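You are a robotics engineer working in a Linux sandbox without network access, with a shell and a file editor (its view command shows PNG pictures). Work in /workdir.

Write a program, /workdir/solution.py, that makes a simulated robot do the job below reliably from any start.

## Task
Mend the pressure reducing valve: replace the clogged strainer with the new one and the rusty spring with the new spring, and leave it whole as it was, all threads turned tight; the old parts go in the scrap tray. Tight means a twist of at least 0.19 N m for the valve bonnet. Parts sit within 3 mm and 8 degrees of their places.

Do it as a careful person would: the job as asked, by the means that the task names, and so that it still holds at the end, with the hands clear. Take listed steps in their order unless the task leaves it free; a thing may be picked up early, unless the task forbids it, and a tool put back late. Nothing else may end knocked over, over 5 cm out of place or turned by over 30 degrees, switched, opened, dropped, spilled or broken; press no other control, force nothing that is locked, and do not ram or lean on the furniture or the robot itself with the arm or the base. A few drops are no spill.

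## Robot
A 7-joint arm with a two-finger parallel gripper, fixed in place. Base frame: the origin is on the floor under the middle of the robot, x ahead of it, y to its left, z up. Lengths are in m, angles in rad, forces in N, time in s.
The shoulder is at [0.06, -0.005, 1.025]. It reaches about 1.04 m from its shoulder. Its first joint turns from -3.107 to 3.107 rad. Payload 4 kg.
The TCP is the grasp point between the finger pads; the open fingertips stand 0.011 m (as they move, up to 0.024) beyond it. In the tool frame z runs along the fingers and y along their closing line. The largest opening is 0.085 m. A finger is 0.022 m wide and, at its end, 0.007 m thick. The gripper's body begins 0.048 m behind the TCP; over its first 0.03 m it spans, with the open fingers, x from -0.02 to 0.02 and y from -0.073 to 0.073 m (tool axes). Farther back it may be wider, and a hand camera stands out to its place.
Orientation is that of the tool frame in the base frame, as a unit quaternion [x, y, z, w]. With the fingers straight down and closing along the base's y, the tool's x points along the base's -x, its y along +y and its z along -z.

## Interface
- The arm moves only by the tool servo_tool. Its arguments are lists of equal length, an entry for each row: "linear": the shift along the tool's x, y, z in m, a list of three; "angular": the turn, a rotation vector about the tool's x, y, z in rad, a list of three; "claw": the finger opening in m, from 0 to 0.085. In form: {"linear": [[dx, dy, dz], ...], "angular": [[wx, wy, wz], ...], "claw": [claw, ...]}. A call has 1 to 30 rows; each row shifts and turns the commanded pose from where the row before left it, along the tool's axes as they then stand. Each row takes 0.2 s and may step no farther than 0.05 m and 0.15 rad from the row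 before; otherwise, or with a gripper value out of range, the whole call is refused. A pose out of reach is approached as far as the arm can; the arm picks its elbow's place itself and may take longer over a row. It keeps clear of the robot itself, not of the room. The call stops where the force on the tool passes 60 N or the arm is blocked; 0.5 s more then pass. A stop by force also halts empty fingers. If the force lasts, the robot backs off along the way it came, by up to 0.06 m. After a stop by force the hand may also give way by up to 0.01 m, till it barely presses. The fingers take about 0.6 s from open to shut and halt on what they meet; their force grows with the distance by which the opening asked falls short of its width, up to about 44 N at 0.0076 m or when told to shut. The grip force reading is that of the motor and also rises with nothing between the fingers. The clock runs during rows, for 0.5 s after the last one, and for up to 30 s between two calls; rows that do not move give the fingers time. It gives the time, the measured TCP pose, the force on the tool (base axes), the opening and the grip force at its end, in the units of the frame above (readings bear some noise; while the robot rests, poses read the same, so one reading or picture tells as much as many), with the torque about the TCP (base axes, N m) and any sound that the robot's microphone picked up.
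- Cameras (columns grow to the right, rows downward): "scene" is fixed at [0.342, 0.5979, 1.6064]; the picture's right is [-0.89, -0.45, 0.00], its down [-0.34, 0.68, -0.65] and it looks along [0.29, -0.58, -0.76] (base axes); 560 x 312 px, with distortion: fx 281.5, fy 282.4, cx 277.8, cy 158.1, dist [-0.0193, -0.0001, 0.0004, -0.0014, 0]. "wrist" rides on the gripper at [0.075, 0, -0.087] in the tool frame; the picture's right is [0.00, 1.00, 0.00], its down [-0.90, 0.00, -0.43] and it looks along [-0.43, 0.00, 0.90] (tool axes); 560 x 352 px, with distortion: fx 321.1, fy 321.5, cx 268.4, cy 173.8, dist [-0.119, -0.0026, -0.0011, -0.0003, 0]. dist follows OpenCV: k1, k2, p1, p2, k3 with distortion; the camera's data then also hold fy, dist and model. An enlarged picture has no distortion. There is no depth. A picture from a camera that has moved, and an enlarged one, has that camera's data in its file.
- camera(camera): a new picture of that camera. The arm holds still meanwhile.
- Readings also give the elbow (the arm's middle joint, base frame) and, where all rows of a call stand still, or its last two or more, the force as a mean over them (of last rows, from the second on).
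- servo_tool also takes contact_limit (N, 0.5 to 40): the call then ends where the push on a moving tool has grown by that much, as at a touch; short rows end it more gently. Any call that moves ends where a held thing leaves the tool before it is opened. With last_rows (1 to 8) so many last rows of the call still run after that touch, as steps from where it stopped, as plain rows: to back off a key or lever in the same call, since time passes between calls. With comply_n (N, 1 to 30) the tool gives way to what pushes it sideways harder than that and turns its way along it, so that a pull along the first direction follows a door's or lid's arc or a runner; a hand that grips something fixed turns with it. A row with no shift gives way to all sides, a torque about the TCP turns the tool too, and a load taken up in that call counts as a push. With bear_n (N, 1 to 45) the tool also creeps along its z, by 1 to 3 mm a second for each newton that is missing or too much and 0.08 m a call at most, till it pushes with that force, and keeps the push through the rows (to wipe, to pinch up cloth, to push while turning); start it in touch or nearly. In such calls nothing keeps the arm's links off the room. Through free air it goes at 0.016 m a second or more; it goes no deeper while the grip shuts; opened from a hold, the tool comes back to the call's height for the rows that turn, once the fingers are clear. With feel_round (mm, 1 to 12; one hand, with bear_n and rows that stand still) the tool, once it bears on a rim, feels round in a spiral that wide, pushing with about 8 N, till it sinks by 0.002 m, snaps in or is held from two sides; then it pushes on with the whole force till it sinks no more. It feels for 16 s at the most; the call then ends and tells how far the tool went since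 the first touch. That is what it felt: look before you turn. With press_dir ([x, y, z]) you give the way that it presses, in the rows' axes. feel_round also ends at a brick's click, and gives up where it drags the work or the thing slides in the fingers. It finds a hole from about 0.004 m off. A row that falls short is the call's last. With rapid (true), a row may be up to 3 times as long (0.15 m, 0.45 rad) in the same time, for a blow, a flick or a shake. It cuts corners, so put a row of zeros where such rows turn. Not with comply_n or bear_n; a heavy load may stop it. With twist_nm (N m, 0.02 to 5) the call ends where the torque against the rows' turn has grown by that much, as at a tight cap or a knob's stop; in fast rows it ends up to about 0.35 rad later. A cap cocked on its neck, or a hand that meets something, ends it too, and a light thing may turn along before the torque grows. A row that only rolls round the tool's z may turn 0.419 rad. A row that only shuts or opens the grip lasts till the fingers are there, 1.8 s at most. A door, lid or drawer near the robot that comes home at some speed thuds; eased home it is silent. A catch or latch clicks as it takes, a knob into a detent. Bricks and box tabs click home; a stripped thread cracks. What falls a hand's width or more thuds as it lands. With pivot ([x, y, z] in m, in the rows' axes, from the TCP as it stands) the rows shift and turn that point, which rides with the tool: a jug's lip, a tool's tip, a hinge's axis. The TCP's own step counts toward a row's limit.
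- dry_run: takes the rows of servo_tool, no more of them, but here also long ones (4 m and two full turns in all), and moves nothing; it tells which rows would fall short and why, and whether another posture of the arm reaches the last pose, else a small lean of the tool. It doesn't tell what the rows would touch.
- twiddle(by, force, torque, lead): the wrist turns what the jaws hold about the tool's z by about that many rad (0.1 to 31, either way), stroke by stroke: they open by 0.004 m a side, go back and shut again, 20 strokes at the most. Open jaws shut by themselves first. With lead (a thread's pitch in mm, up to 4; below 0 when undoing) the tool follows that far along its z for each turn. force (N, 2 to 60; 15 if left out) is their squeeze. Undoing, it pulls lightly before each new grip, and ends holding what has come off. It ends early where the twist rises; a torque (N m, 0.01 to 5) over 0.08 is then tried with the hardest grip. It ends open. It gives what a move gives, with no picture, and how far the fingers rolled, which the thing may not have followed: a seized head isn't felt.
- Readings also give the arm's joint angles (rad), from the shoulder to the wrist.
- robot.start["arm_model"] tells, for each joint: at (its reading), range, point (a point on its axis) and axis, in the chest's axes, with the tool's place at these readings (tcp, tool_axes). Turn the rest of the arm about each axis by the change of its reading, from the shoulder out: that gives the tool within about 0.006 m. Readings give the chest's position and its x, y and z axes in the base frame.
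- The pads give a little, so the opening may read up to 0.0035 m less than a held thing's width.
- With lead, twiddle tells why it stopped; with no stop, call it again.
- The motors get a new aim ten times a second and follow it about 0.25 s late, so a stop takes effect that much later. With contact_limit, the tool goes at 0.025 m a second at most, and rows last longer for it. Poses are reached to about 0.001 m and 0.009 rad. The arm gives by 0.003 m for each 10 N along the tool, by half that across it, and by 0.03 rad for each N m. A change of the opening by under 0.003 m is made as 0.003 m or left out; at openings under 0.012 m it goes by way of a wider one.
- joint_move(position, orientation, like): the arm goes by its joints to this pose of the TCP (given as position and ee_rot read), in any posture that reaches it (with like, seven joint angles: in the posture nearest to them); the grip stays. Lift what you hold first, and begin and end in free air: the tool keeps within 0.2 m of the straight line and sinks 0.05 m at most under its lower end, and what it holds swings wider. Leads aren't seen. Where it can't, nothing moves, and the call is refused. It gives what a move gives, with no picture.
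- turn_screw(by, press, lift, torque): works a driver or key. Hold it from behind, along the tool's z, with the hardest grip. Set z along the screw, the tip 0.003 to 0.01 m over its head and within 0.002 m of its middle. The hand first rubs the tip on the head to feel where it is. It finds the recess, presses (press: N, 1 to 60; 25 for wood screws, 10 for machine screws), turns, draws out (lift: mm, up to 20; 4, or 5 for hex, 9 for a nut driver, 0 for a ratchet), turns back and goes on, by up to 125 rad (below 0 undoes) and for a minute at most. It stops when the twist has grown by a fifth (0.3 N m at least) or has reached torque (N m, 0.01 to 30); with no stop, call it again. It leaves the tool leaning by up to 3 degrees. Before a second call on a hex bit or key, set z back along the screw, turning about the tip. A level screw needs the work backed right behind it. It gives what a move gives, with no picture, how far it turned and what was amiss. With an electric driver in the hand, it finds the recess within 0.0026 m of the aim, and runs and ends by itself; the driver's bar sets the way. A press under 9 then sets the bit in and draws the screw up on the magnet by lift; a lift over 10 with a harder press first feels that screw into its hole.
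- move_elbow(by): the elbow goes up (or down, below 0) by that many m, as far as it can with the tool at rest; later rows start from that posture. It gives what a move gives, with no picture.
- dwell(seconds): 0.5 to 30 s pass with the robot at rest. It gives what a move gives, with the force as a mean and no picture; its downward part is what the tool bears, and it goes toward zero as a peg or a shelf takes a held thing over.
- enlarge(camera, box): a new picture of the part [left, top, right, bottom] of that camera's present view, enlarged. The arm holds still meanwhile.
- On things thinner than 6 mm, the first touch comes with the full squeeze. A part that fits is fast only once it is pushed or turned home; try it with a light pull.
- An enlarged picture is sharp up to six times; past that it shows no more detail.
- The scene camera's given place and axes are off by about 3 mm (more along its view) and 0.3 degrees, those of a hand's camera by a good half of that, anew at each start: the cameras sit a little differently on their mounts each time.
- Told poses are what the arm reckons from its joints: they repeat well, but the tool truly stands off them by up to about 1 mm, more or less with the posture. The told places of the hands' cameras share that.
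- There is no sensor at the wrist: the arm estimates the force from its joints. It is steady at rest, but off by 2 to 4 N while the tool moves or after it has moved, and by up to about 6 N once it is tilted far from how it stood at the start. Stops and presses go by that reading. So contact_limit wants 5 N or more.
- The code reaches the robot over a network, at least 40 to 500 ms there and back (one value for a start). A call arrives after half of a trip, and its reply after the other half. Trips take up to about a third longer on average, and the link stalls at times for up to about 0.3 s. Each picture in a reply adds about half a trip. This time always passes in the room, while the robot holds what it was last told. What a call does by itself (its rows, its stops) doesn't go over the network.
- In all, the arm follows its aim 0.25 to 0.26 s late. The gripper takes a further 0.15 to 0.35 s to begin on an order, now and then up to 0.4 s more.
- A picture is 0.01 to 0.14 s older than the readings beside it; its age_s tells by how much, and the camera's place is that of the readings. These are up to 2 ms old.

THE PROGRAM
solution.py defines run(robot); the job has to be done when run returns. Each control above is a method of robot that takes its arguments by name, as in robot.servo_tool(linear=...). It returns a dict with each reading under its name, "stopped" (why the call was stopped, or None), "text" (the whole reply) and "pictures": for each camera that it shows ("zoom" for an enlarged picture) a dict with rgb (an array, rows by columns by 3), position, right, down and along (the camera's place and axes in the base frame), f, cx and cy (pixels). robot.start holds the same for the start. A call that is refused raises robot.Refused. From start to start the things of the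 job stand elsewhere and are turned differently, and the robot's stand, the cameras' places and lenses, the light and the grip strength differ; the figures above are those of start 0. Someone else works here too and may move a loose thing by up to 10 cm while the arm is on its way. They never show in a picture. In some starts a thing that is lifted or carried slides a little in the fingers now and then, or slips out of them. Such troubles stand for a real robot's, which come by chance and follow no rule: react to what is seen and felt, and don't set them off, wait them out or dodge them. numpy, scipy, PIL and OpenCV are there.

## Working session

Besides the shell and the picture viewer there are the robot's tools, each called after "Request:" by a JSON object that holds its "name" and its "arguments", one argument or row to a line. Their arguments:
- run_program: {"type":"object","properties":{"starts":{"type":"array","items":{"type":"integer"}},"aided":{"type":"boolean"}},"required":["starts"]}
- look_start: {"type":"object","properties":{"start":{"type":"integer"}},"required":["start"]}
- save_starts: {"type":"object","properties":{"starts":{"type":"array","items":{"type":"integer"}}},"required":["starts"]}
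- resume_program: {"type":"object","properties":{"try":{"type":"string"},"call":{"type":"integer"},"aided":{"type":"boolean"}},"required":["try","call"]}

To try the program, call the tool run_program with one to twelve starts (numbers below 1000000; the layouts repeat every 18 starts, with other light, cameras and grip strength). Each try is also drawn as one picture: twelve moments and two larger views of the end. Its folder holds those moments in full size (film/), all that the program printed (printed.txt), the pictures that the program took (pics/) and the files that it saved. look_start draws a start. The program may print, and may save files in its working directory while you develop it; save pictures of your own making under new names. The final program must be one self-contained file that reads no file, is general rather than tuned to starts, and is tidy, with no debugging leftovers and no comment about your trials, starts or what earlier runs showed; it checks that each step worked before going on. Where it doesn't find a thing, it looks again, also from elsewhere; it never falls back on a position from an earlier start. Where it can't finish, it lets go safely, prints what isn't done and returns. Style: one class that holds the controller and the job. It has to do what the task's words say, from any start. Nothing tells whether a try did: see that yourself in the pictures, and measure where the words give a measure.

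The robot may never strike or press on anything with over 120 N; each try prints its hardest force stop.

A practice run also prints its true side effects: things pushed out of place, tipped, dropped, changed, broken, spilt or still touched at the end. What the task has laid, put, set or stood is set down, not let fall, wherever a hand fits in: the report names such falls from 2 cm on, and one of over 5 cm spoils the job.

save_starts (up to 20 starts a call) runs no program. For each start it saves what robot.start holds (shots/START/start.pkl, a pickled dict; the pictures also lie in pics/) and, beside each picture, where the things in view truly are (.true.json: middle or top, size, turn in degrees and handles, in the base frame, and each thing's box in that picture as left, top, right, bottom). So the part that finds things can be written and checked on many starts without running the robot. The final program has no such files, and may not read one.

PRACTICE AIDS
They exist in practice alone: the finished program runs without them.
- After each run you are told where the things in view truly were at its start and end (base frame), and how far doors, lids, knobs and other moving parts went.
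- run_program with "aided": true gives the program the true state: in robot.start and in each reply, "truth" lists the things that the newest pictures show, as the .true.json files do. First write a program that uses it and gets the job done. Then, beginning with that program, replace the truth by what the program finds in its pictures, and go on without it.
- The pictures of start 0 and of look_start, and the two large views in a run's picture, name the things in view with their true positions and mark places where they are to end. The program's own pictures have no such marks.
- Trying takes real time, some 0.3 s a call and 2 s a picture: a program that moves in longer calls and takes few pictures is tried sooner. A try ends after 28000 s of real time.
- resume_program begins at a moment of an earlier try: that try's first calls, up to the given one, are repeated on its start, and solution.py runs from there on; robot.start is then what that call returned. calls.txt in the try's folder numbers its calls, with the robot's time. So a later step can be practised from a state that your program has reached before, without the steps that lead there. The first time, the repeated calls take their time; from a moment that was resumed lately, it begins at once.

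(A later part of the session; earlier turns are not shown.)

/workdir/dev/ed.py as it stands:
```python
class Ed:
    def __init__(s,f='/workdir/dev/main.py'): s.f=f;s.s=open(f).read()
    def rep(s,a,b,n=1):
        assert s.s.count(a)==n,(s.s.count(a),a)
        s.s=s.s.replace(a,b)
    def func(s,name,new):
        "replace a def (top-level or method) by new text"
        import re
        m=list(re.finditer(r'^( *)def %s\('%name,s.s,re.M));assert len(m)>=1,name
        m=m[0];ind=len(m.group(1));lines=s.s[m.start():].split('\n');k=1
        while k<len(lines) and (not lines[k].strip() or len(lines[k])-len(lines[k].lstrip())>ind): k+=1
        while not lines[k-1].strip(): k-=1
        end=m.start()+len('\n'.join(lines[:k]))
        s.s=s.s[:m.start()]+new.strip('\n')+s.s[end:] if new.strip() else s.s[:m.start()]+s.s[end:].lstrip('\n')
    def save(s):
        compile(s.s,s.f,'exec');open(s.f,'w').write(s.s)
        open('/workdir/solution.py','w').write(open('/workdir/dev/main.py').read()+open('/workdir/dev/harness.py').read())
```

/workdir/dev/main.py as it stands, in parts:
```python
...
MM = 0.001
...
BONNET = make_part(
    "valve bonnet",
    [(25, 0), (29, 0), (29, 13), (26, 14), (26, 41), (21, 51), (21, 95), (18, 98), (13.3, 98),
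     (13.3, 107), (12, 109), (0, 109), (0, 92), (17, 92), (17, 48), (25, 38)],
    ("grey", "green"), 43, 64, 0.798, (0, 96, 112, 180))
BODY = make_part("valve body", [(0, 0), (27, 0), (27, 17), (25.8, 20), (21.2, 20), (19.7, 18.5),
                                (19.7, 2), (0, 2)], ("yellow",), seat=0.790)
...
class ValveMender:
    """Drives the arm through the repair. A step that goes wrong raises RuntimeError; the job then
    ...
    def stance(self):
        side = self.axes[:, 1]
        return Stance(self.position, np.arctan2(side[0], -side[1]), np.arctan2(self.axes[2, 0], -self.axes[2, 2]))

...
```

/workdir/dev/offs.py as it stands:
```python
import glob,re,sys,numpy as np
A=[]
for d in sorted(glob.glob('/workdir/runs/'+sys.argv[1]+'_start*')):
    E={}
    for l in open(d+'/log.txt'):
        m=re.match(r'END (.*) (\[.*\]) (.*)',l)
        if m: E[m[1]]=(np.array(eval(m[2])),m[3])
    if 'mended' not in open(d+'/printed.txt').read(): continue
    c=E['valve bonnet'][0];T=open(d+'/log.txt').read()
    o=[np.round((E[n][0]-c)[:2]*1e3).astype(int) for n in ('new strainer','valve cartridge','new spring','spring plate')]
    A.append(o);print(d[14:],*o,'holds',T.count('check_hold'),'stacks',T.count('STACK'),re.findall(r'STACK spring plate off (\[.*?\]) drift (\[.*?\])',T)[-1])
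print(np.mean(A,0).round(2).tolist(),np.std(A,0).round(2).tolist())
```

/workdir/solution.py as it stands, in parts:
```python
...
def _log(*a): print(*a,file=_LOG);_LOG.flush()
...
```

View /workdir/dev/a.png

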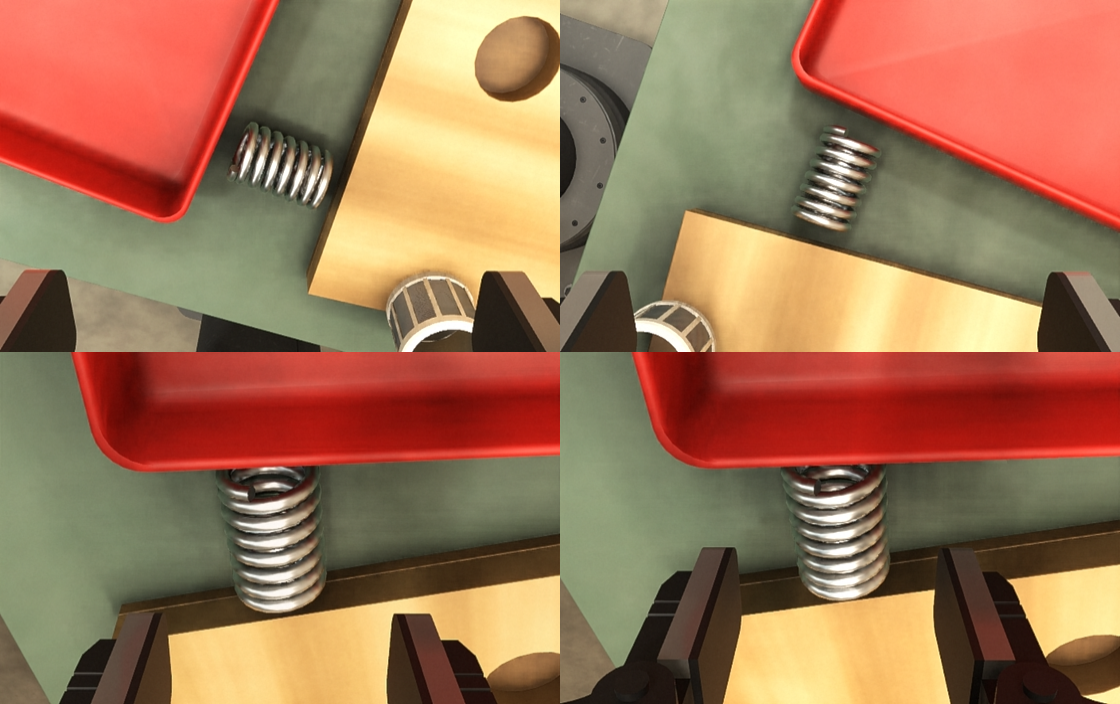

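Request:
{"name": "run_program", "arguments": {
  "starts": [8,4,12,14],
  "aided": true
}}

```text
start 8: the program ran to its end; ended at 542 s after 322 calls; force stops 0; side effects: none; picture: runs/044_start8/film.png
truly, at the start (base frame, m): new strainer middle [0.59, 0.108, 0.774], turned 41.0 degrees; new spring middle [0.631, -0.027, 0.777], turned 132.0 degrees; valve bonnet middle [0.665, -0.21, 0.853], turned -90.0 degrees; scrap top [0.64, 0.274, 0.744], turned -86.0 degrees
truly, at the end (base frame, m): valve bonnet middle [0.665, -0.21, 0.853], turned -158.0 degrees; clogged strainer middle [0.616, 0.25, 0.761], turned -46.0 degrees; rusty spring middle [0.664, 0.254, 0.764], turned -49.0 degrees; scrap top [0.64, 0.274, 0.744], turned -86.0 degrees; spares board middle [0.675, 0.025, 0.748], turned -90.0 degrees
264 s: the new strainer is not where it was
The bonnet was turned 4.00 times, up to 0.75 N m.
The valve is mended.

start 4: the program ran to its end; ended at 619 s after 325 calls; force stops 0; side effects: none; picture: runs/044_start4/film.png
truly, at the start (base frame, m): new strainer middle [0.427, 0.085, 0.759], turned -84.0 degrees; new spring middle [0.518, 0.04, 0.777], turned -84.0 degrees; valve bonnet middle [0.565, -0.16, 0.853], turned -90.0 degrees; scrap top [0.546, 0.309, 0.744], turned -64.0 degrees
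truly, at the end (base frame, m): valve bonnet middle [0.565, -0.16, 0.853], turned -155.0 degrees; clogged strainer middle [0.564, 0.29, 0.761], turned -43.0 degrees; rusty spring middle [0.512, 0.27, 0.764], turned -42.0 degrees; scrap top [0.546, 0.309, 0.744], turned -64.0 degrees; spares board middle [0.594, 0.088, 0.748], turned -84.0 degrees; reducing valve stand middle [0.565, -0.16, 0.775], turned -90.0 degrees
The bonnet was turned 4.00 times, up to 0.62 N m.
The valve is mended.

start 12: the program ran to its end; ended at 550 s after 330 calls; force stops 0; side effects: none; picture: runs/044_start12/film.png
truly, at the start (base frame, m): new strainer middle [0.581, 0.049, 0.774], turned 119.0 degrees; new spring middle [0.551, -0.058, 0.777], turned -95.0 degrees; valve bonnet middle [0.615, -0.26, 0.853], turned -90.0 degrees; scrap top [0.635, 0.218, 0.744], turned -87.0 degrees
truly, at the end (base frame, m): valve bonnet middle [0.615, -0.26, 0.853], turned -155.0 degrees; clogged strainer middle [0.668, 0.196, 0.761], turned -47.0 degrees; rusty spring middle [0.616, 0.195, 0.764], turned -46.0 degrees; scrap top [0.635, 0.218, 0.744], turned -87.0 degrees; spares board middle [0.634, -0.025, 0.748], turned -95.0 degrees
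308 s: the valve cartridge slipped out of the fingers
The bonnet was turned 4.00 times, up to 0.56 N m.
The valve is mended.

start 14: the program ran to its end; ended at 553 s after 296 calls; force stops 0; side effects: none; picture: runs/044_start14/film.png
truly, at the start (base frame, m): new strainer middle [0.583, 0.071, 0.774], turned 5.0 degrees; new spring middle [0.634, 0.013, 0.777], turned -86.0 degrees; valve bonnet middle [0.665, -0.16, 0.853], turned -90.0 degrees; scrap top [0.658, 0.312, 0.744], turned -58.0 degrees
truly, at the end (base frame, m): valve bonnet middle [0.665, -0.16, 0.853], turned -158.0 degrees; clogged strainer middle [0.673, 0.293, 0.761], turned -49.0 degrees; rusty spring middle [0.628, 0.269, 0.764], turned -48.0 degrees; scrap top [0.658, 0.312, 0.744], turned -58.0 degrees; spares board middle [0.686, 0.079, 0.748], turned -91.0 degrees; reducing valve stand middle [0.665, -0.16, 0.775], turned -90.0 degrees
The bonnet was turned 4.01 times, up to 0.77 N m.
The valve is mended.
```

```bash
cd /workdir; python dev/offs.py 044; for d in runs/044_*; do echo $d; grep -E "STACK" $d/log.txt | tail -n +6 | sed -e 's/valve \[.*\] true/true/' | cut -c8-100; done
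```

```text
044_start12 [0 0] [1 0] [0 0] [0 0] holds 10 stacks 13 ('[-0.3, -0.2]', '[0.3, -0.8]')
044_start14 [0 0] [1 0] [1 0] [0 0] holds 10 stacks 12 ('[-0.1, -0.2]', '[0.2, 0.2]')
044_start4 [0 0] [0 0] [ 1 -1] [0 0] holds 11 stacks 14 ('[0.6, -0.1]', '[0.2, -1.1]')
044_start8 [0 0] [0 0] [0 0] [-1  0] holds 10 stacks 13 ('[-0.5, 0.2]', '[0.6, -1.0]')
[[0.0, 0.0], [0.5, 0.0], [0.5, -0.25], [-0.25, 0.0]] [[0.0, 0.0], [0.5, 0.0], [0.5, 0.43], [0.43, 0.0]]
runs/044_start12
 new strainer off [-0.3, -0.9] drift [0.0, 0.0] true [0.615, -0.261]
 new strainer off [0.1, -0.8] drift [-0.1, -0.4] true [0.615, -0.261]
 new strainer off [0.2, -1.0] drift [-0.1, -0.4] true [0.615, -0.261]
 valve cartridge off [0.9, -1.0] drift [-0.1, -0.4] true [0.616, -0.261]
 valve cartridge off [0.1, 0.1] drift [0.2, -0.7] true [0.616, -0.26]
 new spring off [0.2, -0.2] drift [0.2, -0.7] true [0.615, -0.26]
 spring plate off [-0.3, -0.2] drift [0.3, -0.8] true [0.615, -0.26]
 valve bonnet off [0.0, -0.1] drift [0.2, -0.9] true [0.615, -0.26]
runs/044_start14
 new strainer off [-0.3, 0.0] drift [0.0, 0.0] true [0.665, -0.16]
 valve cartridge off [0.3, 0.4] drift [-0.1, 0.0] true [0.666, -0.16]
 new spring off [0.7, 0.9] drift [-0.0, 0.2] true [0.666, -0.159]
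 new spring off [0.2, 0.2] drift [0.1, 0.5] true [0.666, -0.16]
 spring plate off [0.3, -0.7] drift [0.1, 0.5] true [0.666, -0.161]
 spring plate off [-0.1, -0.2] drift [0.2, 0.2] true [0.665, -0.16]
 valve bonnet off [0.0, -0.0] drift [0.2, 0.2] true [0.665, -0.16]
runs/044_start4
 new strainer off [-0.1, -0.3] drift [0.0, 0.0] true [0.565, -0.16]
 valve cartridge off [0.8, -0.8] drift [-0.0, -0.1] true [0.566, -0.161]
 valve cartridge off [-0.5, -0.1] drift [0.3, -0.4] true [0.565, -0.16]
 new spring off [-0.4, -1.3] drift [0.3, -0.4] true [0.564, -0.161]
 new spring off [-0.0, -0.7] drift [0.1, -1.0] true [0.565, -0.161]
 new spring off [0.6, -0.7] drift [0.1, -1.0] true [0.566, -0.161]
 spring plate off [0.2, -0.7] drift [0.1, -1.0] true [0.565, -0.161]
 spring plate off [0.6, -0.1] drift [0.2, -1.1] true [0.565, -0.16]
 valve bonnet off [0.1, 0.0] drift [0.2, -1.1] true [0.565, -0.16]
runs/044_start8
 new strainer off [0.3, -0.4] drift [0.0, 0.0] true [0.665, -0.21]
 valve cartridge off [-0.2, -1.1] drift [0.1, -0.2] true [0.665, -0.211]
 valve cartridge off [-0.5, 0.3] drift [0.0, -0.6] true [0.665, -0.21]
 new spring off [1.4, -0.9] drift [0.0, -0.6] true [0.666, -0.21]
 new spring off [-0.8, -0.3] drift [0.6, -1.0] true [0.664, -0.21]
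 new spring off [0.3, -0.2] drift [0.6, -1.0] true [0.665, -0.21]
 spring plate off [-0.5, 0.2] drift [0.6, -1.0] true [0.664, -0.21]
 valve bonnet off [0.1, -0.1] drift [0.4, -0.9] true [0.665, -0.21]
```

```bash
cd /workdir/dev; python - <<'EOF'
from ed import Ed
e=Ed()
e.rep("{BODY: 0.7, BONNET: 0.8}, 1.8 * MM","{BODY: 0.7, BONNET: 0.8}, 1.3 * MM")
e.save()
EOF
cp main.py ../solution.py; cp main.py main_045.py; awk 'length>120' main.py; diff main_038.py main.py; md5sum ../solution.py
```

```text
445c445,447
< AXIS_TRUST = {BODY: 0.9, BONNET: 0.8, OLD_STRAINER: 0.4, NEW_STRAINER: 0.4}
---
> 
> # How far a sight of a part corrects the valve's axis, and how far off that axis a part may sit.
> AXIS_TRUST, OFF_AXIS = {BODY: 0.7, BONNET: 0.8}, 1.3 * MM
674c676,677
<         # The part in the fingers, its pose in the tool frame, and that pose as the camera shows it.
---
>         # The part in the fingers, its pose in the tool frame, and that pose as the camera shows it;
>         # and by how much parts put into the valve come to sit off their aim.
675a679
>         self.drift = np.zeros(3)
1486c1490
<         aims = [np.array([*self.valve, entry]) + off * (1 - 0.8 * MM / max(np.linalg.norm(off), 0.8 * MM))]
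---
>         aims = [np.array([*self.valve, entry]) + off * (1 - OFF_AXIS / max(np.linalg.norm(off), OFF_AXIS)) - self.drift]
1508c1512,1526
<             self.check_stack()
---
>             self.centre(part, aim)
> 
>     def centre(self, part, aim):
>         """Sees where a part that was let go at some aim has come to sit, and eases it onto the valve's axis."""
>         seat, off = self.seat_of(part).foot, self.check_stack()
>         self.drift += 0.4 * (seat + off - aim - self.drift) * (1, 1, 0)
>         centred = grasp_at(part, Pose(seat - self.drift, UP), bearing_of(seat), 0.0, 6 * MM)
>         for _ in range(2):
>             if np.linalg.norm(off) < OFF_AXIS:
>                 return
>             if self.move(centred._replace(position=centred.position + off), 8 * MM, contact_limit=7):
>                 self.grip(0)
>                 self.follow(through([self.stance(), raised(centred, 3 * MM), centred], MM, 0.1), contact_limit=7)
>                 self.grip(part.width + 0.014)
>             off = self.check_stack()
e80b6328cdce118822714ea7bf7ec6fc  ../solution.py
```

Request:
{"name": "run_program", "arguments": {
  "starts": [131,132,133,134,135,136,137,138,139,140,141,142],
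  "aided": false
}}

```text
start 131: the program ran to its end; ended at 527 s after 293 calls; force stops 0; side effects: none; picture: runs/045_start131/film.png
truly, at the start (base frame, m): new strainer middle [0.567, 0.134, 0.774], turned -82.0 degrees; new spring middle [0.505, 0.039, 0.777], turned 93.0 degrees; valve bonnet middle [0.615, -0.16, 0.853], turned -90.0 degrees; scrap top [0.621, 0.323, 0.744], turned -86.0 degrees
truly, at the end (base frame, m): valve bonnet middle [0.615, -0.16, 0.853], turned -157.0 degrees; clogged strainer middle [0.667, 0.302, 0.761], turned -48.0 degrees; rusty spring middle [0.615, 0.297, 0.764], turned -45.0 degrees; scrap top [0.621, 0.323, 0.744], turned -86.0 degrees; spares board middle [0.621, 0.08, 0.748], turned -96.0 degrees; reducing valve stand middle [0.615, -0.16, 0.775], turned -90.0 degrees
The bonnet was turned 4.00 times, up to 0.69 N m.
The valve is mended.

start 132: the program ran to its end; ended at 526 s after 300 calls; force stops 0; side effects: none; picture: runs/045_start132/film.png
truly, at the start (base frame, m): new strainer middle [0.567, 0.191, 0.774], turned 75.0 degrees; new spring middle [0.573, 0.101, 0.777], turned 107.0 degrees; valve bonnet middle [0.665, -0.11, 0.853], turned -90.0 degrees; scrap top [0.704, 0.321, 0.744], turned -87.0 degrees; reducing valve stand middle [0.665, -0.11, 0.775], turned -90.0 degrees
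truly, at the end (base frame, m): valve bonnet middle [0.665, -0.11, 0.853], turned -156.0 degrees; clogged strainer middle [0.656, 0.35, 0.761], turned -143.0 degrees; rusty spring middle [0.668, 0.302, 0.764], turned -53.0 degrees; scrap top [0.704, 0.321, 0.744], turned -87.0 degrees; reducing valve stand middle [0.665, -0.11, 0.775], turned -90.0 degrees
The bonnet was turned 4.01 times, up to 0.64 N m.
The valve is mended.

start 133: the program ran to its end; ended at 576 s after 311 calls; force stops 0; side effects: none; picture: runs/045_start133/film.png
truly, at the start (base frame, m): new strainer middle [0.633, -0.014, 0.774], turned 179.0 degrees; new spring middle [0.569, -0.076, 0.777], turned -38.0 degrees; valve bonnet middle [0.665, -0.26, 0.853], turned -90.0 degrees; scrap top [0.67, 0.197, 0.744], turned -68.0 degrees
truly, at the end (base frame, m): valve bonnet middle [0.665, -0.26, 0.853], turned -156.0 degrees; clogged strainer middle [0.684, 0.178, 0.761], turned -50.0 degrees; rusty spring middle [0.636, 0.158, 0.764], turned -52.0 degrees; scrap top [0.67, 0.197, 0.744], turned -68.0 degrees; spares board middle [0.686, -0.018, 0.748], turned -89.0 degrees
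The bonnet was turned 4.18 times, up to 0.54 N m.
The valve is mended.

start 134: the program ran to its end; ended at 482 s after 290 calls; force stops 0; side effects: none; picture: runs/045_start134/film.png
truly, at the start (base frame, m): new strainer middle [0.59, 0.108, 0.774], turned 41.0 degrees; new spring middle [0.631, -0.027, 0.777], turned 132.0 degrees; valve bonnet middle [0.665, -0.21, 0.853], turned -90.0 degrees; scrap top [0.64, 0.274, 0.744], turned -86.0 degrees; spares board middle [0.675, 0.025, 0.748], turned -90.0 degrees
truly, at the end (base frame, m): valve bonnet middle [0.665, -0.21, 0.853], turned -158.0 degrees; clogged strainer middle [0.609, 0.25, 0.761], turned -47.0 degrees; rusty spring middle [0.657, 0.254, 0.764], turned -48.0 degrees; scrap top [0.64, 0.274, 0.744], turned -86.0 degrees; spares board middle [0.675, 0.025, 0.748], turned -90.0 degrees
The bonnet was turned 4.00 times, up to 0.67 N m.
The valve is mended.

start 135: the program ran to its end; ended at 582 s after 297 calls; force stops 0; side effects: none; picture: runs/045_start135/film.png
truly, at the start (base frame, m): new strainer middle [0.507, 0.09, 0.774], turned -3.0 degrees; new spring middle [0.533, -0.055, 0.777], turned -152.0 degrees; valve bonnet middle [0.615, -0.21, 0.853], turned -90.0 degrees; scrap top [0.63, 0.254, 0.744], turned -74.0 degrees
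truly, at the end (base frame, m): valve bonnet middle [0.615, -0.21, 0.853], turned -158.0 degrees; clogged strainer middle [0.643, 0.233, 0.761], turned -48.0 degrees; rusty spring middle [0.592, 0.225, 0.764], turned -47.0 degrees; scrap top [0.63, 0.254, 0.744], turned -74.0 degrees; spares board middle [0.627, 0.03, 0.748], turned -89.0 degrees
The bonnet was turned 4.01 times, up to 0.65 N m.
The valve is mended.

start 136: the program ran to its end; ended at 487 s after 287 calls; force stops 0; side effects: none; picture: runs/045_start136/film.png
truly, at the start (base frame, m): new strainer middle [0.48, 0.047, 0.774], turned 105.0 degrees; new spring middle [0.423, -0.002, 0.777], turned 116.0 degrees; valve bonnet middle [0.515, -0.21, 0.853], turned -90.0 degrees; scrap top [0.503, 0.259, 0.744], turned -89.0 degrees
truly, at the end (base frame, m): valve bonnet middle [0.515, -0.21, 0.853], turned -154.0 degrees; clogged strainer middle [0.47, 0.233, 0.761], turned -35.0 degrees; rusty spring middle [0.517, 0.238, 0.764], turned -38.0 degrees; scrap top [0.503, 0.259, 0.744], turned -89.0 degrees; spares board middle [0.527, 0.039, 0.748], turned -85.0 degrees; reducing valve leaflet middle [0.792, 0.031, 0.873], turned -91.0 degrees; reducing valve stand middle [0.515, -0.21, 0.775], turned -90.0 degrees
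The bonnet was turned 4.00 times, up to 0.61 N m.
The valve is mended.

start 137: the program ran to its end; ended at 497 s after 293 calls; force stops 0; side effects: none; picture: runs/045_start137/film.png
truly, at the start (base frame, m): new strainer middle [0.571, 0.144, 0.774], turned -97.0 degrees; new spring middle [0.629, 0.005, 0.777], turned 163.0 degrees; valve bonnet middle [0.665, -0.16, 0.853], turned -90.0 degrees; scrap top [0.671, 0.311, 0.744], turned -87.0 degrees
truly, at the end (base frame, m): valve bonnet middle [0.665, -0.16, 0.853], turned -155.0 degrees; clogged strainer middle [0.62, 0.286, 0.761], turned -48.0 degrees; rusty spring middle [0.726, 0.344, 0.764], turned -48.0 degrees; scrap top [0.671, 0.311, 0.744], turned -87.0 degrees; spares board middle [0.686, 0.083, 0.748], turned -91.0 degrees; reducing valve stand middle [0.665, -0.16, 0.775], turned -90.0 degrees
The bonnet was turned 4.00 times, up to 0.74 N m.
The valve is mended.

start 138: the program ran to its end; ended at 533 s after 287 calls; force stops 0; side effects: none; picture: runs/045_start138/film.png
truly, at the start (base frame, m): new strainer middle [0.581, 0.049, 0.774], turned 119.0 degrees; new spring middle [0.551, -0.058, 0.777], turned -95.0 degrees; valve bonnet middle [0.615, -0.26, 0.853], turned -90.0 degrees; scrap top [0.635, 0.218, 0.744], turned -87.0 degrees; reducing valve stand middle [0.615, -0.26, 0.775], turned -90.0 degrees
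truly, at the end (base frame, m): valve bonnet middle [0.615, -0.26, 0.853], turned -156.0 degrees; clogged strainer middle [0.657, 0.194, 0.761], turned -46.0 degrees; rusty spring middle [0.605, 0.194, 0.764], turned -45.0 degrees; scrap top [0.636, 0.218, 0.744], turned -87.0 degrees; spares board middle [0.634, -0.025, 0.748], turned -95.0 degrees
The bonnet was turned 4.01 times, up to 0.63 N m.
The valve is mended.

start 139: the program ran to its end; ended at 558 s after 282 calls; force stops 0; side effects: none; picture: runs/045_start139/film.png
truly, at the start (base frame, m): new strainer middle [0.476, 0.104, 0.774], turned -11.0 degrees; new spring middle [0.415, 0.13, 0.777], turned -16.0 degrees; valve bonnet middle [0.515, -0.16, 0.853], turned -90.0 degrees; scrap top [0.471, 0.29, 0.744], turned -91.0 degrees
truly, at the end (base frame, m): valve bonnet middle [0.515, -0.16, 0.853], turned -155.0 degrees; clogged strainer middle [0.464, 0.266, 0.761], turned -38.0 degrees; rusty spring middle [0.516, 0.27, 0.764], turned -41.0 degrees; scrap top [0.472, 0.29, 0.744], turned -91.0 degrees; spares board middle [0.523, 0.087, 0.748], turned -85.0 degrees; reducing valve stand middle [0.515, -0.16, 0.775], turned -90.0 degrees; reducing valve leaflet middle [0.796, 0.123, 0.873], turned -81.0 degrees
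The bonnet was turned 4.00 times, up to 0.62 N m.
The valve is mended.

start 140: the program ran to its end; ended at 478 s after 293 calls; force stops 0; side effects: none; picture: runs/045_start140/film.png
truly, at the start (base frame, m): new strainer middle [0.583, 0.071, 0.774], turned 5.0 degrees; new spring middle [0.634, 0.013, 0.777], turned -86.0 degrees; valve bonnet middle [0.665, -0.16, 0.853], turned -90.0 degrees; scrap top [0.658, 0.312, 0.744], turned -58.0 degrees
truly, at the end (base frame, m): valve bonnet middle [0.665, -0.16, 0.853], turned -156.0 degrees; clogged strainer middle [0.681, 0.298, 0.761], turned -50.0 degrees; rusty spring middle [0.632, 0.271, 0.764], turned -49.0 degrees; scrap top [0.658, 0.312, 0.744], turned -58.0 degrees; spares board middle [0.686, 0.079, 0.748], turned -91.0 degrees; reducing valve stand middle [0.665, -0.16, 0.775], turned -90.0 degrees
The bonnet was turned 4.01 times, up to 0.66 N m.
The valve is mended.

start 141: the program ran to its end; ended at 526 s after 320 calls; force stops 0; side effects: none; picture: runs/045_start141/film.png
truly, at the start (base frame, m): new strainer middle [0.458, 0.153, 0.774], turned 150.0 degrees; new spring middle [0.482, 0.029, 0.752], turned 4.0 degrees; valve bonnet middle [0.515, -0.11, 0.853], turned -90.0 degrees; scrap top [0.474, 0.368, 0.744], turned -95.0 degrees; reducing valve stand middle [0.515, -0.11, 0.775], turned -90.0 degrees; spares board middle [0.502, 0.137, 0.748], turned -93.0 degrees
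truly, at the end (base frame, m): valve bonnet middle [0.515, -0.11, 0.853], turned -156.0 degrees; clogged strainer middle [0.465, 0.343, 0.761], turned -36.0 degrees; rusty spring middle [0.516, 0.339, 0.764], turned -40.0 degrees; scrap top [0.474, 0.368, 0.744], turned -95.0 degrees; reducing valve stand middle [0.515, -0.11, 0.775], turned -90.0 degrees; spares board middle [0.502, 0.137, 0.748], turned -93.0 degrees; reducing valve leaflet middle [0.809, 0.017, 0.873], turned -75.0 degrees
The bonnet was turned 4.01 times, up to 0.72 N m.
The valve is mended.

start 142: the program ran to its end; ended at 473 s after 296 calls; force stops 0; side effects: none; picture: runs/045_start142/film.png
truly, at the start (base frame, m): new strainer middle [0.567, 0.047, 0.774], turned 179.0 degrees; new spring middle [0.514, -0.001, 0.777], turned 14.0 degrees; valve bonnet middle [0.615, -0.21, 0.853], turned -90.0 degrees; scrap top [0.576, 0.271, 0.744], turned -86.0 degrees; scrap tray middle [0.576, 0.271, 0.755], turned -86.0 degrees
truly, at the end (base frame, m): valve bonnet middle [0.615, -0.21, 0.853], turned -157.0 degrees; clogged strainer middle [0.56, 0.246, 0.761], turned -43.0 degrees; rusty spring middle [0.608, 0.25, 0.764], turned -46.0 degrees; scrap top [0.576, 0.271, 0.744], turned -86.0 degrees; spares board middle [0.614, 0.037, 0.748], turned -86.0 degrees
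The bonnet was turned 4.00 times, up to 0.65 N m.
The valve is mended.
```

Request:
{"name": "run_program", "arguments": {
  "starts": [143,144,145,146,147,148,149,150,151,152,153,154],
  "aided": false
}}

```text
start 143: the program ran to its end; ended at 517 s after 284 calls; force stops 0; side effects: none; picture: runs/046_start143/film.png
truly, at the start (base frame, m): new strainer middle [0.605, 0.07, 0.774], turned -179.0 degrees; new spring middle [0.669, 0.07, 0.777], turned -111.0 degrees; valve bonnet middle [0.715, -0.21, 0.853], turned -90.0 degrees; scrap top [0.683, 0.27, 0.744], turned -84.0 degrees
truly, at the end (base frame, m): valve bonnet middle [0.715, -0.21, 0.853], turned -157.0 degrees; clogged strainer middle [0.725, 0.25, 0.761], turned -51.0 degrees; rusty spring middle [0.681, 0.251, 0.764], turned -50.0 degrees; scrap top [0.683, 0.27, 0.744], turned -84.0 degrees
The bonnet was turned 4.00 times, up to 0.78 N m.
The valve is mended.

start 144: the program ran to its end; ended at 545 s after 290 calls; force stops 0; side effects: none; picture: runs/046_start144/film.png
truly, at the start (base frame, m): new strainer middle [0.56, 0.128, 0.774], turned -139.0 degrees; new spring middle [0.624, 0.012, 0.777], turned 49.0 degrees; valve bonnet middle [0.665, -0.16, 0.853], turned -90.0 degrees; scrap top [0.665, 0.305, 0.744], turned -62.0 degrees
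truly, at the end (base frame, m): valve bonnet middle [0.665, -0.16, 0.853], turned -158.0 degrees; clogged strainer middle [0.679, 0.287, 0.761], turned -62.0 degrees; rusty spring middle [0.632, 0.263, 0.764], turned -50.0 degrees; scrap top [0.666, 0.305, 0.744], turned -62.0 degrees; spares board middle [0.656, 0.066, 0.748], turned -85.0 degrees; reducing valve stand middle [0.665, -0.16, 0.775], turned -90.0 degrees
The bonnet was turned 4.00 times, up to 1.09 N m.
The valve is mended.

start 145: the program ran to its end; ended at 757 s after 420 calls; force stops 0; side effects: none; picture: runs/046_start145/film.png
truly, at the start (base frame, m): new strainer middle [0.406, 0.041, 0.774], turned -30.0 degrees; new spring middle [0.447, 0.125, 0.752], turned -3.0 degrees; valve bonnet middle [0.515, -0.21, 0.853], turned -90.0 degrees; scrap top [0.517, 0.223, 0.744], turned -95.0 degrees; reducing valve stand middle [0.515, -0.21, 0.775], turned -90.0 degrees; spares board middle [0.52, 0.018, 0.748], turned -86.0 degrees
truly, at the end (base frame, m): valve bonnet middle [0.515, -0.21, 0.853], turned -151.0 degrees; clogged strainer middle [0.496, 0.202, 0.761], turned -39.0 degrees; rusty spring middle [0.547, 0.198, 0.764], turned -6.0 degrees; scrap top [0.517, 0.223, 0.744], turned -95.0 degrees; spares board middle [0.52, 0.018, 0.748], turned -86.0 degrees; reducing valve stand middle [0.515, -0.21, 0.775], turned -90.0 degrees; reducing valve leaflet middle [0.819, 0.083, 0.873], turned -84.0 degrees
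203 s: the rusty spring slipped out of the fingers
285 s: the clogged strainer does not sit in the valve
322 s: the clogged strainer does not sit in the valve
359 s: the clogged strainer does not sit in the valve
397 s: the clogged strainer does not sit in the valve
513 s: the new spring is not where it was
The bonnet was turned 4.00 times, up to 0.70 N m.
The valve is mended.

start 146: the program ran to its end; ended at 519 s after 313 calls; force stops 0; side effects: none; picture: runs/046_start146/film.png
truly, at the start (base frame, m): new strainer middle [0.533, 0.127, 0.774], turned 102.0 degrees; new spring middle [0.47, 0.04, 0.777], turned 146.0 degrees; valve bonnet middle [0.565, -0.16, 0.853], turned -90.0 degrees; scrap top [0.575, 0.308, 0.744], turned -70.0 degrees; reducing valve stand middle [0.565, -0.16, 0.775], turned -90.0 degrees
truly, at the end (base frame, m): valve bonnet middle [0.565, -0.16, 0.853], turned -166.0 degrees; clogged strainer middle [0.581, 0.286, 0.761], turned -43.0 degrees; rusty spring middle [0.532, 0.266, 0.764], turned -42.0 degrees; scrap top [0.575, 0.308, 0.744], turned -70.0 degrees; spares board middle [0.57, 0.091, 0.748], turned -87.0 degrees; reducing valve stand middle [0.565, -0.16, 0.775], turned -90.0 degrees
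289 s: the valve cartridge slipped out of the fingers
The bonnet was turned 4.01 times, up to 0.65 N m.
The valve is mended.

start 147: the program ran to its end; ended at 673 s after 373 calls; force stops 0; side effects: none; picture: runs/046_start147/film.png
truly, at the start (base frame, m): new strainer middle [0.508, 0.126, 0.774], turned -105.0 degrees; new spring middle [0.504, 0.022, 0.752], turned -10.0 degrees; valve bonnet middle [0.615, -0.11, 0.853], turned -90.0 degrees; scrap top [0.584, 0.352, 0.744], turned -95.0 degrees
truly, at the end (base frame, m): valve bonnet middle [0.615, -0.11, 0.853], turned -159.0 degrees; clogged strainer middle [0.565, 0.331, 0.761], turned -46.0 degrees; rusty spring middle [0.617, 0.327, 0.764], turned -48.0 degrees; scrap top [0.584, 0.352, 0.744], turned -95.0 degrees; reducing valve stand middle [0.615, -0.11, 0.775], turned -90.0 degrees; spares board middle [0.606, 0.121, 0.748], turned -98.0 degrees
313 s: the valve cartridge slipped out of the fingers
465 s: the new spring slipped out of the fingers
The bonnet was turned 4.03 times, up to 0.88 N m.
The valve is mended.

start 148: the program ran to its end; ended at 522 s after 306 calls; force stops 0; side effects: none; picture: runs/046_start148/film.png
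truly, at the start (base frame, m): new strainer middle [0.427, 0.086, 0.759], turned -84.0 degrees; new spring middle [0.518, 0.041, 0.777], turned -84.0 degrees; valve bonnet middle [0.565, -0.16, 0.853], turned -90.0 degrees; scrap top [0.546, 0.309, 0.744], turned -64.0 degrees
truly, at the end (base frame, m): valve bonnet middle [0.565, -0.16, 0.853], turned -157.0 degrees; clogged strainer middle [0.568, 0.294, 0.761], turned -42.0 degrees; rusty spring middle [0.517, 0.275, 0.764], turned -42.0 degrees; scrap top [0.546, 0.309, 0.744], turned -64.0 degrees; spares board middle [0.594, 0.088, 0.748], turned -84.0 degrees; reducing valve stand middle [0.565, -0.16, 0.775], turned -90.0 degrees
The bonnet was turned 4.00 times, up to 0.91 N m.
The valve is mended.

start 149: the program ran to its end; ended at 715 s after 348 calls; force stops 0; side effects: none; picture: runs/046_start149/film.png
truly, at the start (base frame, m): new strainer middle [0.567, 0.134, 0.774], turned -82.0 degrees; new spring middle [0.505, 0.039, 0.777], turned 93.0 degrees; valve bonnet middle [0.615, -0.16, 0.853], turned -90.0 degrees; scrap top [0.621, 0.323, 0.744], turned -86.0 degrees; reducing valve stand middle [0.615, -0.16, 0.775], turned -90.0 degrees; spares board middle [0.621, 0.08, 0.748], turned -96.0 degrees
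truly, at the end (base frame, m): valve bonnet middle [0.615, -0.16, 0.853], turned 11.0 degrees; clogged strainer middle [0.661, 0.304, 0.761], turned -47.0 degrees; rusty spring middle [0.608, 0.3, 0.764], turned -45.0 degrees; scrap top [0.621, 0.323, 0.744], turned -86.0 degrees; spares board middle [0.621, 0.08, 0.748], turned -96.0 degrees; reducing valve stand middle [0.615, -0.16, 0.775], turned -90.0 degrees
148 s: the valve bonnet slipped out of the fingers
471 s: the new strainer is not where it was
The bonnet was turned 4.02 times, up to 0.50 N m.
The valve is mended.

start 150: the program ran to its end; ended at 541 s after 304 calls; force stops 0; side effects: none; picture: runs/046_start150/film.png
truly, at the start (base frame, m): new strainer middle [0.567, 0.191, 0.774], turned 75.0 degrees; new spring middle [0.573, 0.101, 0.777], turned 107.0 degrees; valve bonnet middle [0.665, -0.11, 0.853], turned -90.0 degrees; scrap top [0.704, 0.321, 0.744], turned -87.0 degrees; spares board middle [0.674, 0.134, 0.748], turned -86.0 degrees
truly, at the end (base frame, m): valve bonnet middle [0.665, -0.11, 0.853], turned -169.0 degrees; clogged strainer middle [0.668, 0.355, 0.761], turned 34.0 degrees; rusty spring middle [0.664, 0.302, 0.764], turned -53.0 degrees; scrap top [0.704, 0.321, 0.744], turned -87.0 degrees; reducing valve stand middle [0.665, -0.11, 0.775], turned -90.0 degrees
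The bonnet was turned 4.14 times, up to 0.55 N m.
The valve is mended.

start 151: the program ran to its end; ended at 549 s after 284 calls; force stops 0; side effects: none; picture: runs/046_start151/film.png
truly, at the start (base frame, m): new strainer middle [0.633, -0.014, 0.774], turned 179.0 degrees; new spring middle [0.569, -0.076, 0.777], turned -38.0 degrees; valve bonnet middle [0.665, -0.26, 0.853], turned -90.0 degrees; scrap top [0.67, 0.197, 0.744], turned -68.0 degrees
truly, at the end (base frame, m): valve bonnet middle [0.665, -0.26, 0.853], turned -155.0 degrees; clogged strainer middle [0.683, 0.177, 0.761], turned -50.0 degrees; rusty spring middle [0.635, 0.157, 0.764], turned -53.0 degrees; scrap top [0.67, 0.197, 0.744], turned -68.0 degrees; spares board middle [0.686, -0.018, 0.748], turned -89.0 degrees
The bonnet was turned 4.01 times, up to 0.65 N m.
The valve is mended.

start 152: the program ran to its end; ended at 509 s after 289 calls; force stops 0; side effects: none; picture: runs/046_start152/film.png
truly, at the start (base frame, m): new strainer middle [0.59, 0.108, 0.774], turned 41.0 degrees; new spring middle [0.631, -0.027, 0.777], turned 132.0 degrees; valve bonnet middle [0.665, -0.21, 0.853], turned -90.0 degrees; scrap top [0.64, 0.274, 0.744], turned -86.0 degrees; scrap tray middle [0.64, 0.274, 0.755], turned -86.0 degrees; spares board middle [0.675, 0.025, 0.748], turned -90.0 degrees
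truly, at the end (base frame, m): valve bonnet middle [0.665, -0.21, 0.853], turned -157.0 degrees; clogged strainer middle [0.616, 0.25, 0.761], turned -47.0 degrees; rusty spring middle [0.665, 0.254, 0.764], turned -49.0 degrees; scrap top [0.64, 0.274, 0.744], turned -86.0 degrees; spares board middle [0.675, 0.025, 0.748], turned -90.0 degrees
The bonnet was turned 3.99 times, up to 0.58 N m.
The valve is mended.

start 153: the program ran to its end; ended at 468 s after 282 calls; force stops 0; side effects: none; picture: runs/046_start153/film.png
truly, at the start (base frame, m): new strainer middle [0.507, 0.09, 0.774], turned -3.0 degrees; new spring middle [0.533, -0.055, 0.777], turned -152.0 degrees; valve bonnet middle [0.615, -0.21, 0.853], turned -90.0 degrees; scrap top [0.63, 0.254, 0.744], turned -74.0 degrees
truly, at the end (base frame, m): valve bonnet middle [0.615, -0.21, 0.853], turned -152.0 degrees; clogged strainer middle [0.648, 0.234, 0.761], turned -40.0 degrees; rusty spring middle [0.6, 0.222, 0.764], turned -49.0 degrees; scrap top [0.63, 0.254, 0.744], turned -74.0 degrees; spares board middle [0.627, 0.03, 0.748], turned -89.0 degrees
The bonnet was turned 4.00 times, up to 0.76 N m.
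The valve is mended.

start 154: the program ran to its end; ended at 262 s after 150 calls; force stops 0; side effects: none; picture: runs/046_start154/film.png
truly, at the start (base frame, m): new strainer middle [0.48, 0.047, 0.774], turned 105.0 degrees; new spring middle [0.423, -0.002, 0.777], turned 116.0 degrees; valve bonnet middle [0.515, -0.21, 0.853], turned -90.0 degrees; scrap top [0.503, 0.259, 0.744], turned -89.0 degrees; reducing valve stand middle [0.515, -0.21, 0.775], turned -90.0 degrees
truly, at the end (base frame, m): new strainer middle [0.48, 0.047, 0.774], turned 105.0 degrees; new spring middle [0.423, -0.002, 0.777], turned 116.0 degrees; valve bonnet middle [0.515, -0.21, 0.853], turned -90.0 degrees; scrap top [0.503, 0.259, 0.744], turned -89.0 degrees; spares board middle [0.527, 0.039, 0.748], turned -85.0 degrees; reducing valve leaflet middle [0.792, 0.031, 0.873], turned -91.0 degrees; reducing valve stand middle [0.515, -0.21, 0.775], turned -90.0 degrees
80 s: row 1 steps farther than a row can; nothing moved
103 s: row 1 steps farther than a row can; nothing moved
125 s: row 1 steps farther than a row can; nothing moved
146 s: row 1 steps farther than a row can; nothing moved
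168 s: row 1 steps farther than a row can; nothing moved
190 s: row 1 steps farther than a row can; nothing moved
212 s: row 1 steps farther than a row can; nothing moved
236 s: row 1 steps farther than a row can; nothing moved
258 s: row 1 steps farther than a row can; nothing moved
Not done: the new strainer is not in the valve; the new spring is not in the valve; the rusty spring is not in the scrap tray; the clogged strainer is not in the scrap tray; the bonnet is not tightened
```

```bash
cd /workdir/runs; sed -n 26,60p 046_start154/calls.txt | tr '\n' ';'; echo; awk '$2>275 && $2<325' 046_start145/calls.txt | tr '\n' ';'; cd ..; cp dev/main.py /tmp/m.py; python - <<'EOF'
import sys;sys.path.insert(0,'/workdir/dev')
from ed import Ed
Ed().save()
open('/workdir/solution.py','a').write('''
_sv=ValveMender.servo
def _s2(j,**k):
    try: return _sv(j,**k)
    except j.robot.Refused:
        _log('ROW',np.round(k['linear'][0],4),np.round(k['angular'][0],4),len(k['linear']),j.stance(),j.reply['joint angles'],j.reply['position'],''.join(_tb.format_stack()[-7:]));raise
ValveMender.servo=_s2
''')
EOF
```

```text
26 70.0 s joint_move;27 70.4 s enlarge;28 74.5 s joint_move;29 79.7 s servo_tool;30 81.6 s servo_tool;31 82.0 s enlarge;32 86.5 s servo_tool;33 86.8 s enlarge;34 89.7 s joint_move;35 90.0 s enlarge;36 93.4 s servo_tool;37 93.8 s enlarge;38 97.8 s joint_move;39 102.6 s servo_tool;40 104.5 s servo_tool;41 104.9 s enlarge;42 106.7 s servo_tool;43 107.1 s enlarge;44 110.2 s servo_tool;45 110.6 s enlarge;46 115.7 s servo_tool;47 116.1 s enlarge;48 120.1 s joint_move;49 125.0 s servo_tool;50 126.9 s servo_tool;51 127.3 s enlarge;52 129.1 s servo_tool;53 129.5 s enlarge;54 132.1 s servo_tool;55 132.5 s enlarge;56 137.0 s servo_tool;57 137.4 s enlarge;58 141.4 s joint_move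;59 146.5 s servo_tool;60 148.6 s servo_tool;
140 275.9 s servo_tool;141 276.7 s servo_tool;142 278.6 s servo_tool;143 279.9 s servo_tool;144 281.1 s servo_tool;145 282.4 s servo_tool;146 282.5 s enlarge;147 285.1 s servo_tool;148 285.2 s enlarge;149 287.1 s servo_tool;150 290.7 s joint_move;151 292.1 s servo_tool;152 292.2 s enlarge;153 294.9 s joint_move;154 295.0 s enlarge;155 299.1 s joint_move;156 299.2 s enlarge;157 303.2 s joint_move;158 303.4 s enlarge;159 307.4 s joint_move;160 314.0 s servo_tool;161 314.1 s enlarge;162 318.2 s servo_tool;163 318.3 s enlarge;164 322.4 s servo_tool;165 322.5 s enlarge;166 324.4 s servo_tool;
```

Request:
{"name": "run_program", "arguments": {
  "starts": [154,145],
  "aided": true
}}

```text
start 154: the program ran to its end; ended at 283 s after 143 calls; force stops 0; side effects: none; picture: runs/047_start154/film.png
truly, at the start (base frame, m): new strainer middle [0.48, 0.047, 0.774], turned 105.0 degrees; new spring middle [0.423, -0.002, 0.777], turned 116.0 degrees; valve bonnet middle [0.515, -0.21, 0.853], turned -90.0 degrees; scrap top [0.503, 0.259, 0.744], turned -89.0 degrees; reducing valve stand middle [0.515, -0.21, 0.775], turned -90.0 degrees
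truly, at the end (base frame, m): new strainer middle [0.48, 0.047, 0.774], turned 105.0 degrees; new spring middle [0.423, -0.002, 0.777], turned 116.0 degrees; valve bonnet middle [0.515, -0.21, 0.853], turned -90.0 degrees; scrap top [0.503, 0.259, 0.744], turned -89.0 degrees; spares board middle [0.527, 0.039, 0.748], turned -85.0 degrees; reducing valve leaflet middle [0.792, 0.031, 0.873], turned -91.0 degrees; reducing valve stand middle [0.515, -0.21, 0.775], turned -90.0 degrees
81 s: row 1 steps farther than a row can; nothing moved
106 s: row 1 steps farther than a row can; nothing moved
130 s: row 1 steps farther than a row can; nothing moved
155 s: row 1 steps farther than a row can; nothing moved
182 s: row 1 steps farther than a row can; nothing moved
207 s: row 1 steps farther than a row can; nothing moved
231 s: row 1 steps farther than a row can; nothing moved
255 s: row 1 steps farther than a row can; nothing moved
279 s: row 1 steps farther than a row can; nothing moved
Not done: the new strainer is not in the valve; the new spring is not in the valve; the rusty spring is not in the scrap tray; the clogged strainer is not in the scrap tray; the bonnet is not tightened

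start 145: the program ran to its end; ended at 686 s after 391 calls; force stops 0; side effects: none; picture: runs/047_start145/film.png
truly, at the start (base frame, m): new strainer middle [0.406, 0.041, 0.774], turned -30.0 degrees; new spring middle [0.447, 0.125, 0.752], turned -3.0 degrees; valve bonnet middle [0.515, -0.21, 0.853], turned -90.0 degrees; scrap top [0.517, 0.223, 0.744], turned -95.0 degrees; reducing valve stand middle [0.515, -0.21, 0.775], turned -90.0 degrees; spares board middle [0.52, 0.018, 0.748], turned -86.0 degrees
truly, at the end (base frame, m): valve bonnet middle [0.515, -0.21, 0.853], turned -155.0 degrees; clogged strainer middle [0.504, 0.198, 0.761], turned -41.0 degrees; rusty spring middle [0.563, 0.198, 0.756], turned -68.0 degrees; scrap top [0.517, 0.223, 0.744], turned -95.0 degrees; spares board middle [0.52, 0.018, 0.748], turned -86.0 degrees; reducing valve stand middle [0.515, -0.21, 0.775], turned -90.0 degrees; reducing valve leaflet middle [0.819, 0.083, 0.873], turned -84.0 degrees
201 s: the rusty spring slipped out of the fingers
254 s: the rusty spring lay in a tight place
469 s: the new spring has tipped in the fingers
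The bonnet was turned 4.00 times, up to 0.79 N m.
The valve is mended.
```

```bash
cd /workdir/runs; head -40 047_start154/log.txt | cut -c1-330; grep -E "clogged" 047_start145/log.txt | cut -c1-170
```

```text
  #10 survey: spares board [-41.5, 28.0] -0 scrap tray [-2.2, 4.0] -1 reducing valve standNone
  #19 survey: spares board [6.0, 5.5] 0 scrap tray [-2.2, 2.5] -0 reducing valve standNone
  #28 survey: spares board [-41.5, 25.8] -1 scrap tray [-1.5, 4.0] 0 reducing valve stand [375.0, -571.8] 0
    REFUSED servo_tool row 1 steps farther than a row can; nothing moved
ROW [0.2893 0.3492 0.0392] [ 0.0038 -0.0015  0.4239] 4 Stance(position=array([ 0.6393, -0.2732,  1.0758]), heading=np.float64(-0.2829466897510413), lean=np.float64(0.0005640129124921996)) [-0.438, 1.037, 0.133, 0.045, -0.126, 2.059, 0.164] [0.6393, -0.2732, 1.0758]   File "solution.py", line 961, in calibrate
    self.travel(Stance(point - heading(bearing) * back, bearing + turn, 0.0))
  File "solution.py", line 776, in travel
    if self.follow(way[1:]) and not self.contorted():
  File "solution.py", line 1778, in _dr
    return _follow2(j,way,**k)
  File "solution.py", line 1727, in _mv
    s=j.stance();o=_follow(j,way,*a,**k)
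  File "solution.py", line 729, in follow
    return all(self.servo(**self.rows(stances[k:k + 30]), **guard) for k in range(0, len(stances), 30))
  File "solution.py", line 729, in <genexpr>
    return all(self.servo(**self.rows(stances[k:k + 30]), **guard) for k in range(0, len(stances), 30))
  File "solution.py", line 1792, in _s2
    _log('ROW',np.round(k['linear'][0],4),np.round(k['angular'][0],4),len(k['linear']),j.stance(),j.reply['joint angles'],j.reply['position'],''.join(_tb.format_stack()[-7:]));raise

!! 81 s: row 1 steps farther than a row can; nothing moved
    REFUSED joint_move it found no way there; nothing moved
    #30 short: from [639, -273, 1076] h-16 l0 to [800, -450, 1140] h0 l26 got [642, -277, 1077] h-16 l1 q [-0.44, 1.04, 0.13, 0.02, -0.13, 2.06, 0.18]
    REFUSED joint_move it found no way there; nothing moved
    #32 short: from [642, -276, 1077] h-16 l1 to [800, -170, 1140] h0 l26 got [763, -193, 1125] h-3 l21 q [-0.3, 1.0, 0.49, 0.02, -0.57, 1.78, 0.22]
    REFUSED joint_move it found no way there; nothing moved
    #36 short: from [800, 110, 1140] h0 l25 to [800, 390, 1140] h0 l26 got [798, 156, 1139] h0 l26 q [0.27, 0.98, 0.9, 0.04, -0.78, 1.69, -0.21]
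  #38 survey: spares board [-41.5, 28.0] -1 scrap tray [-3.7, 4.0] 0 reducing valve stand [376.8, -571.0] -0
    REFUSED servo_tool row 1 steps farther than a row can; nothing moved
ROW [0.2872 0.3453 0.0368] [ 0.003 -0.003  0.424] 4 Stance(position=array([ 0.6401, -0.2775,  1.0729]), heading=np.float64(-0.28295025158635306), lean=np.float64(0.002544055568889796)) [-0.447, 1.054, -0.033, 0.023, 0.037, 2.063, 0.164] [0.6401, -0.2775, 1.0729]   File "solution.py", line 961, in calibrate
    self.travel(Stance(point - heading(bearing) * back, bearing + turn, 0.0))
  File "solution.py", line 776, in travel
    if self.follow(way[1:]) and not self.contorted():
  File "solution.py", line 1778, in _dr
    return _follow2(j,way,**k)
  File "solution.py", line 1727, in _mv
    s=j.stance();o=_follow(j,way,*a,**k)
  File "solution.py", line 729, in follow
    return all(self.servo(**self.rows(stances[k:k + 30]), **guard) for k in range(0, len(stances), 30))
  File "solution.py", line 729, in <genexpr>
    return all(self.servo(**self.rows(stances[k:k + 30]), **guard) for k in range(0, len(stances), 30))
#167 t341 remove clogged strainer
  #169 watch: clogged strainer 0.81 at [515.2, -211.8, 809.0] tilt 0 err [0.2, -0.8, 0.0] truetilt 0
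  STACK clogged strainer off [-0.2, -1.0] drift [0.0, 0.0] valve [515.4, -210.8] true [0.515, -0.211]
  #184 watch: clogged strainer 0.87 at [504.0, 197.1, 761.0] tilt 0 err [0.0, -0.9, -0.0] truetilt 0
END clogged strainer [0.504, 0.198, 0.761] 0
```

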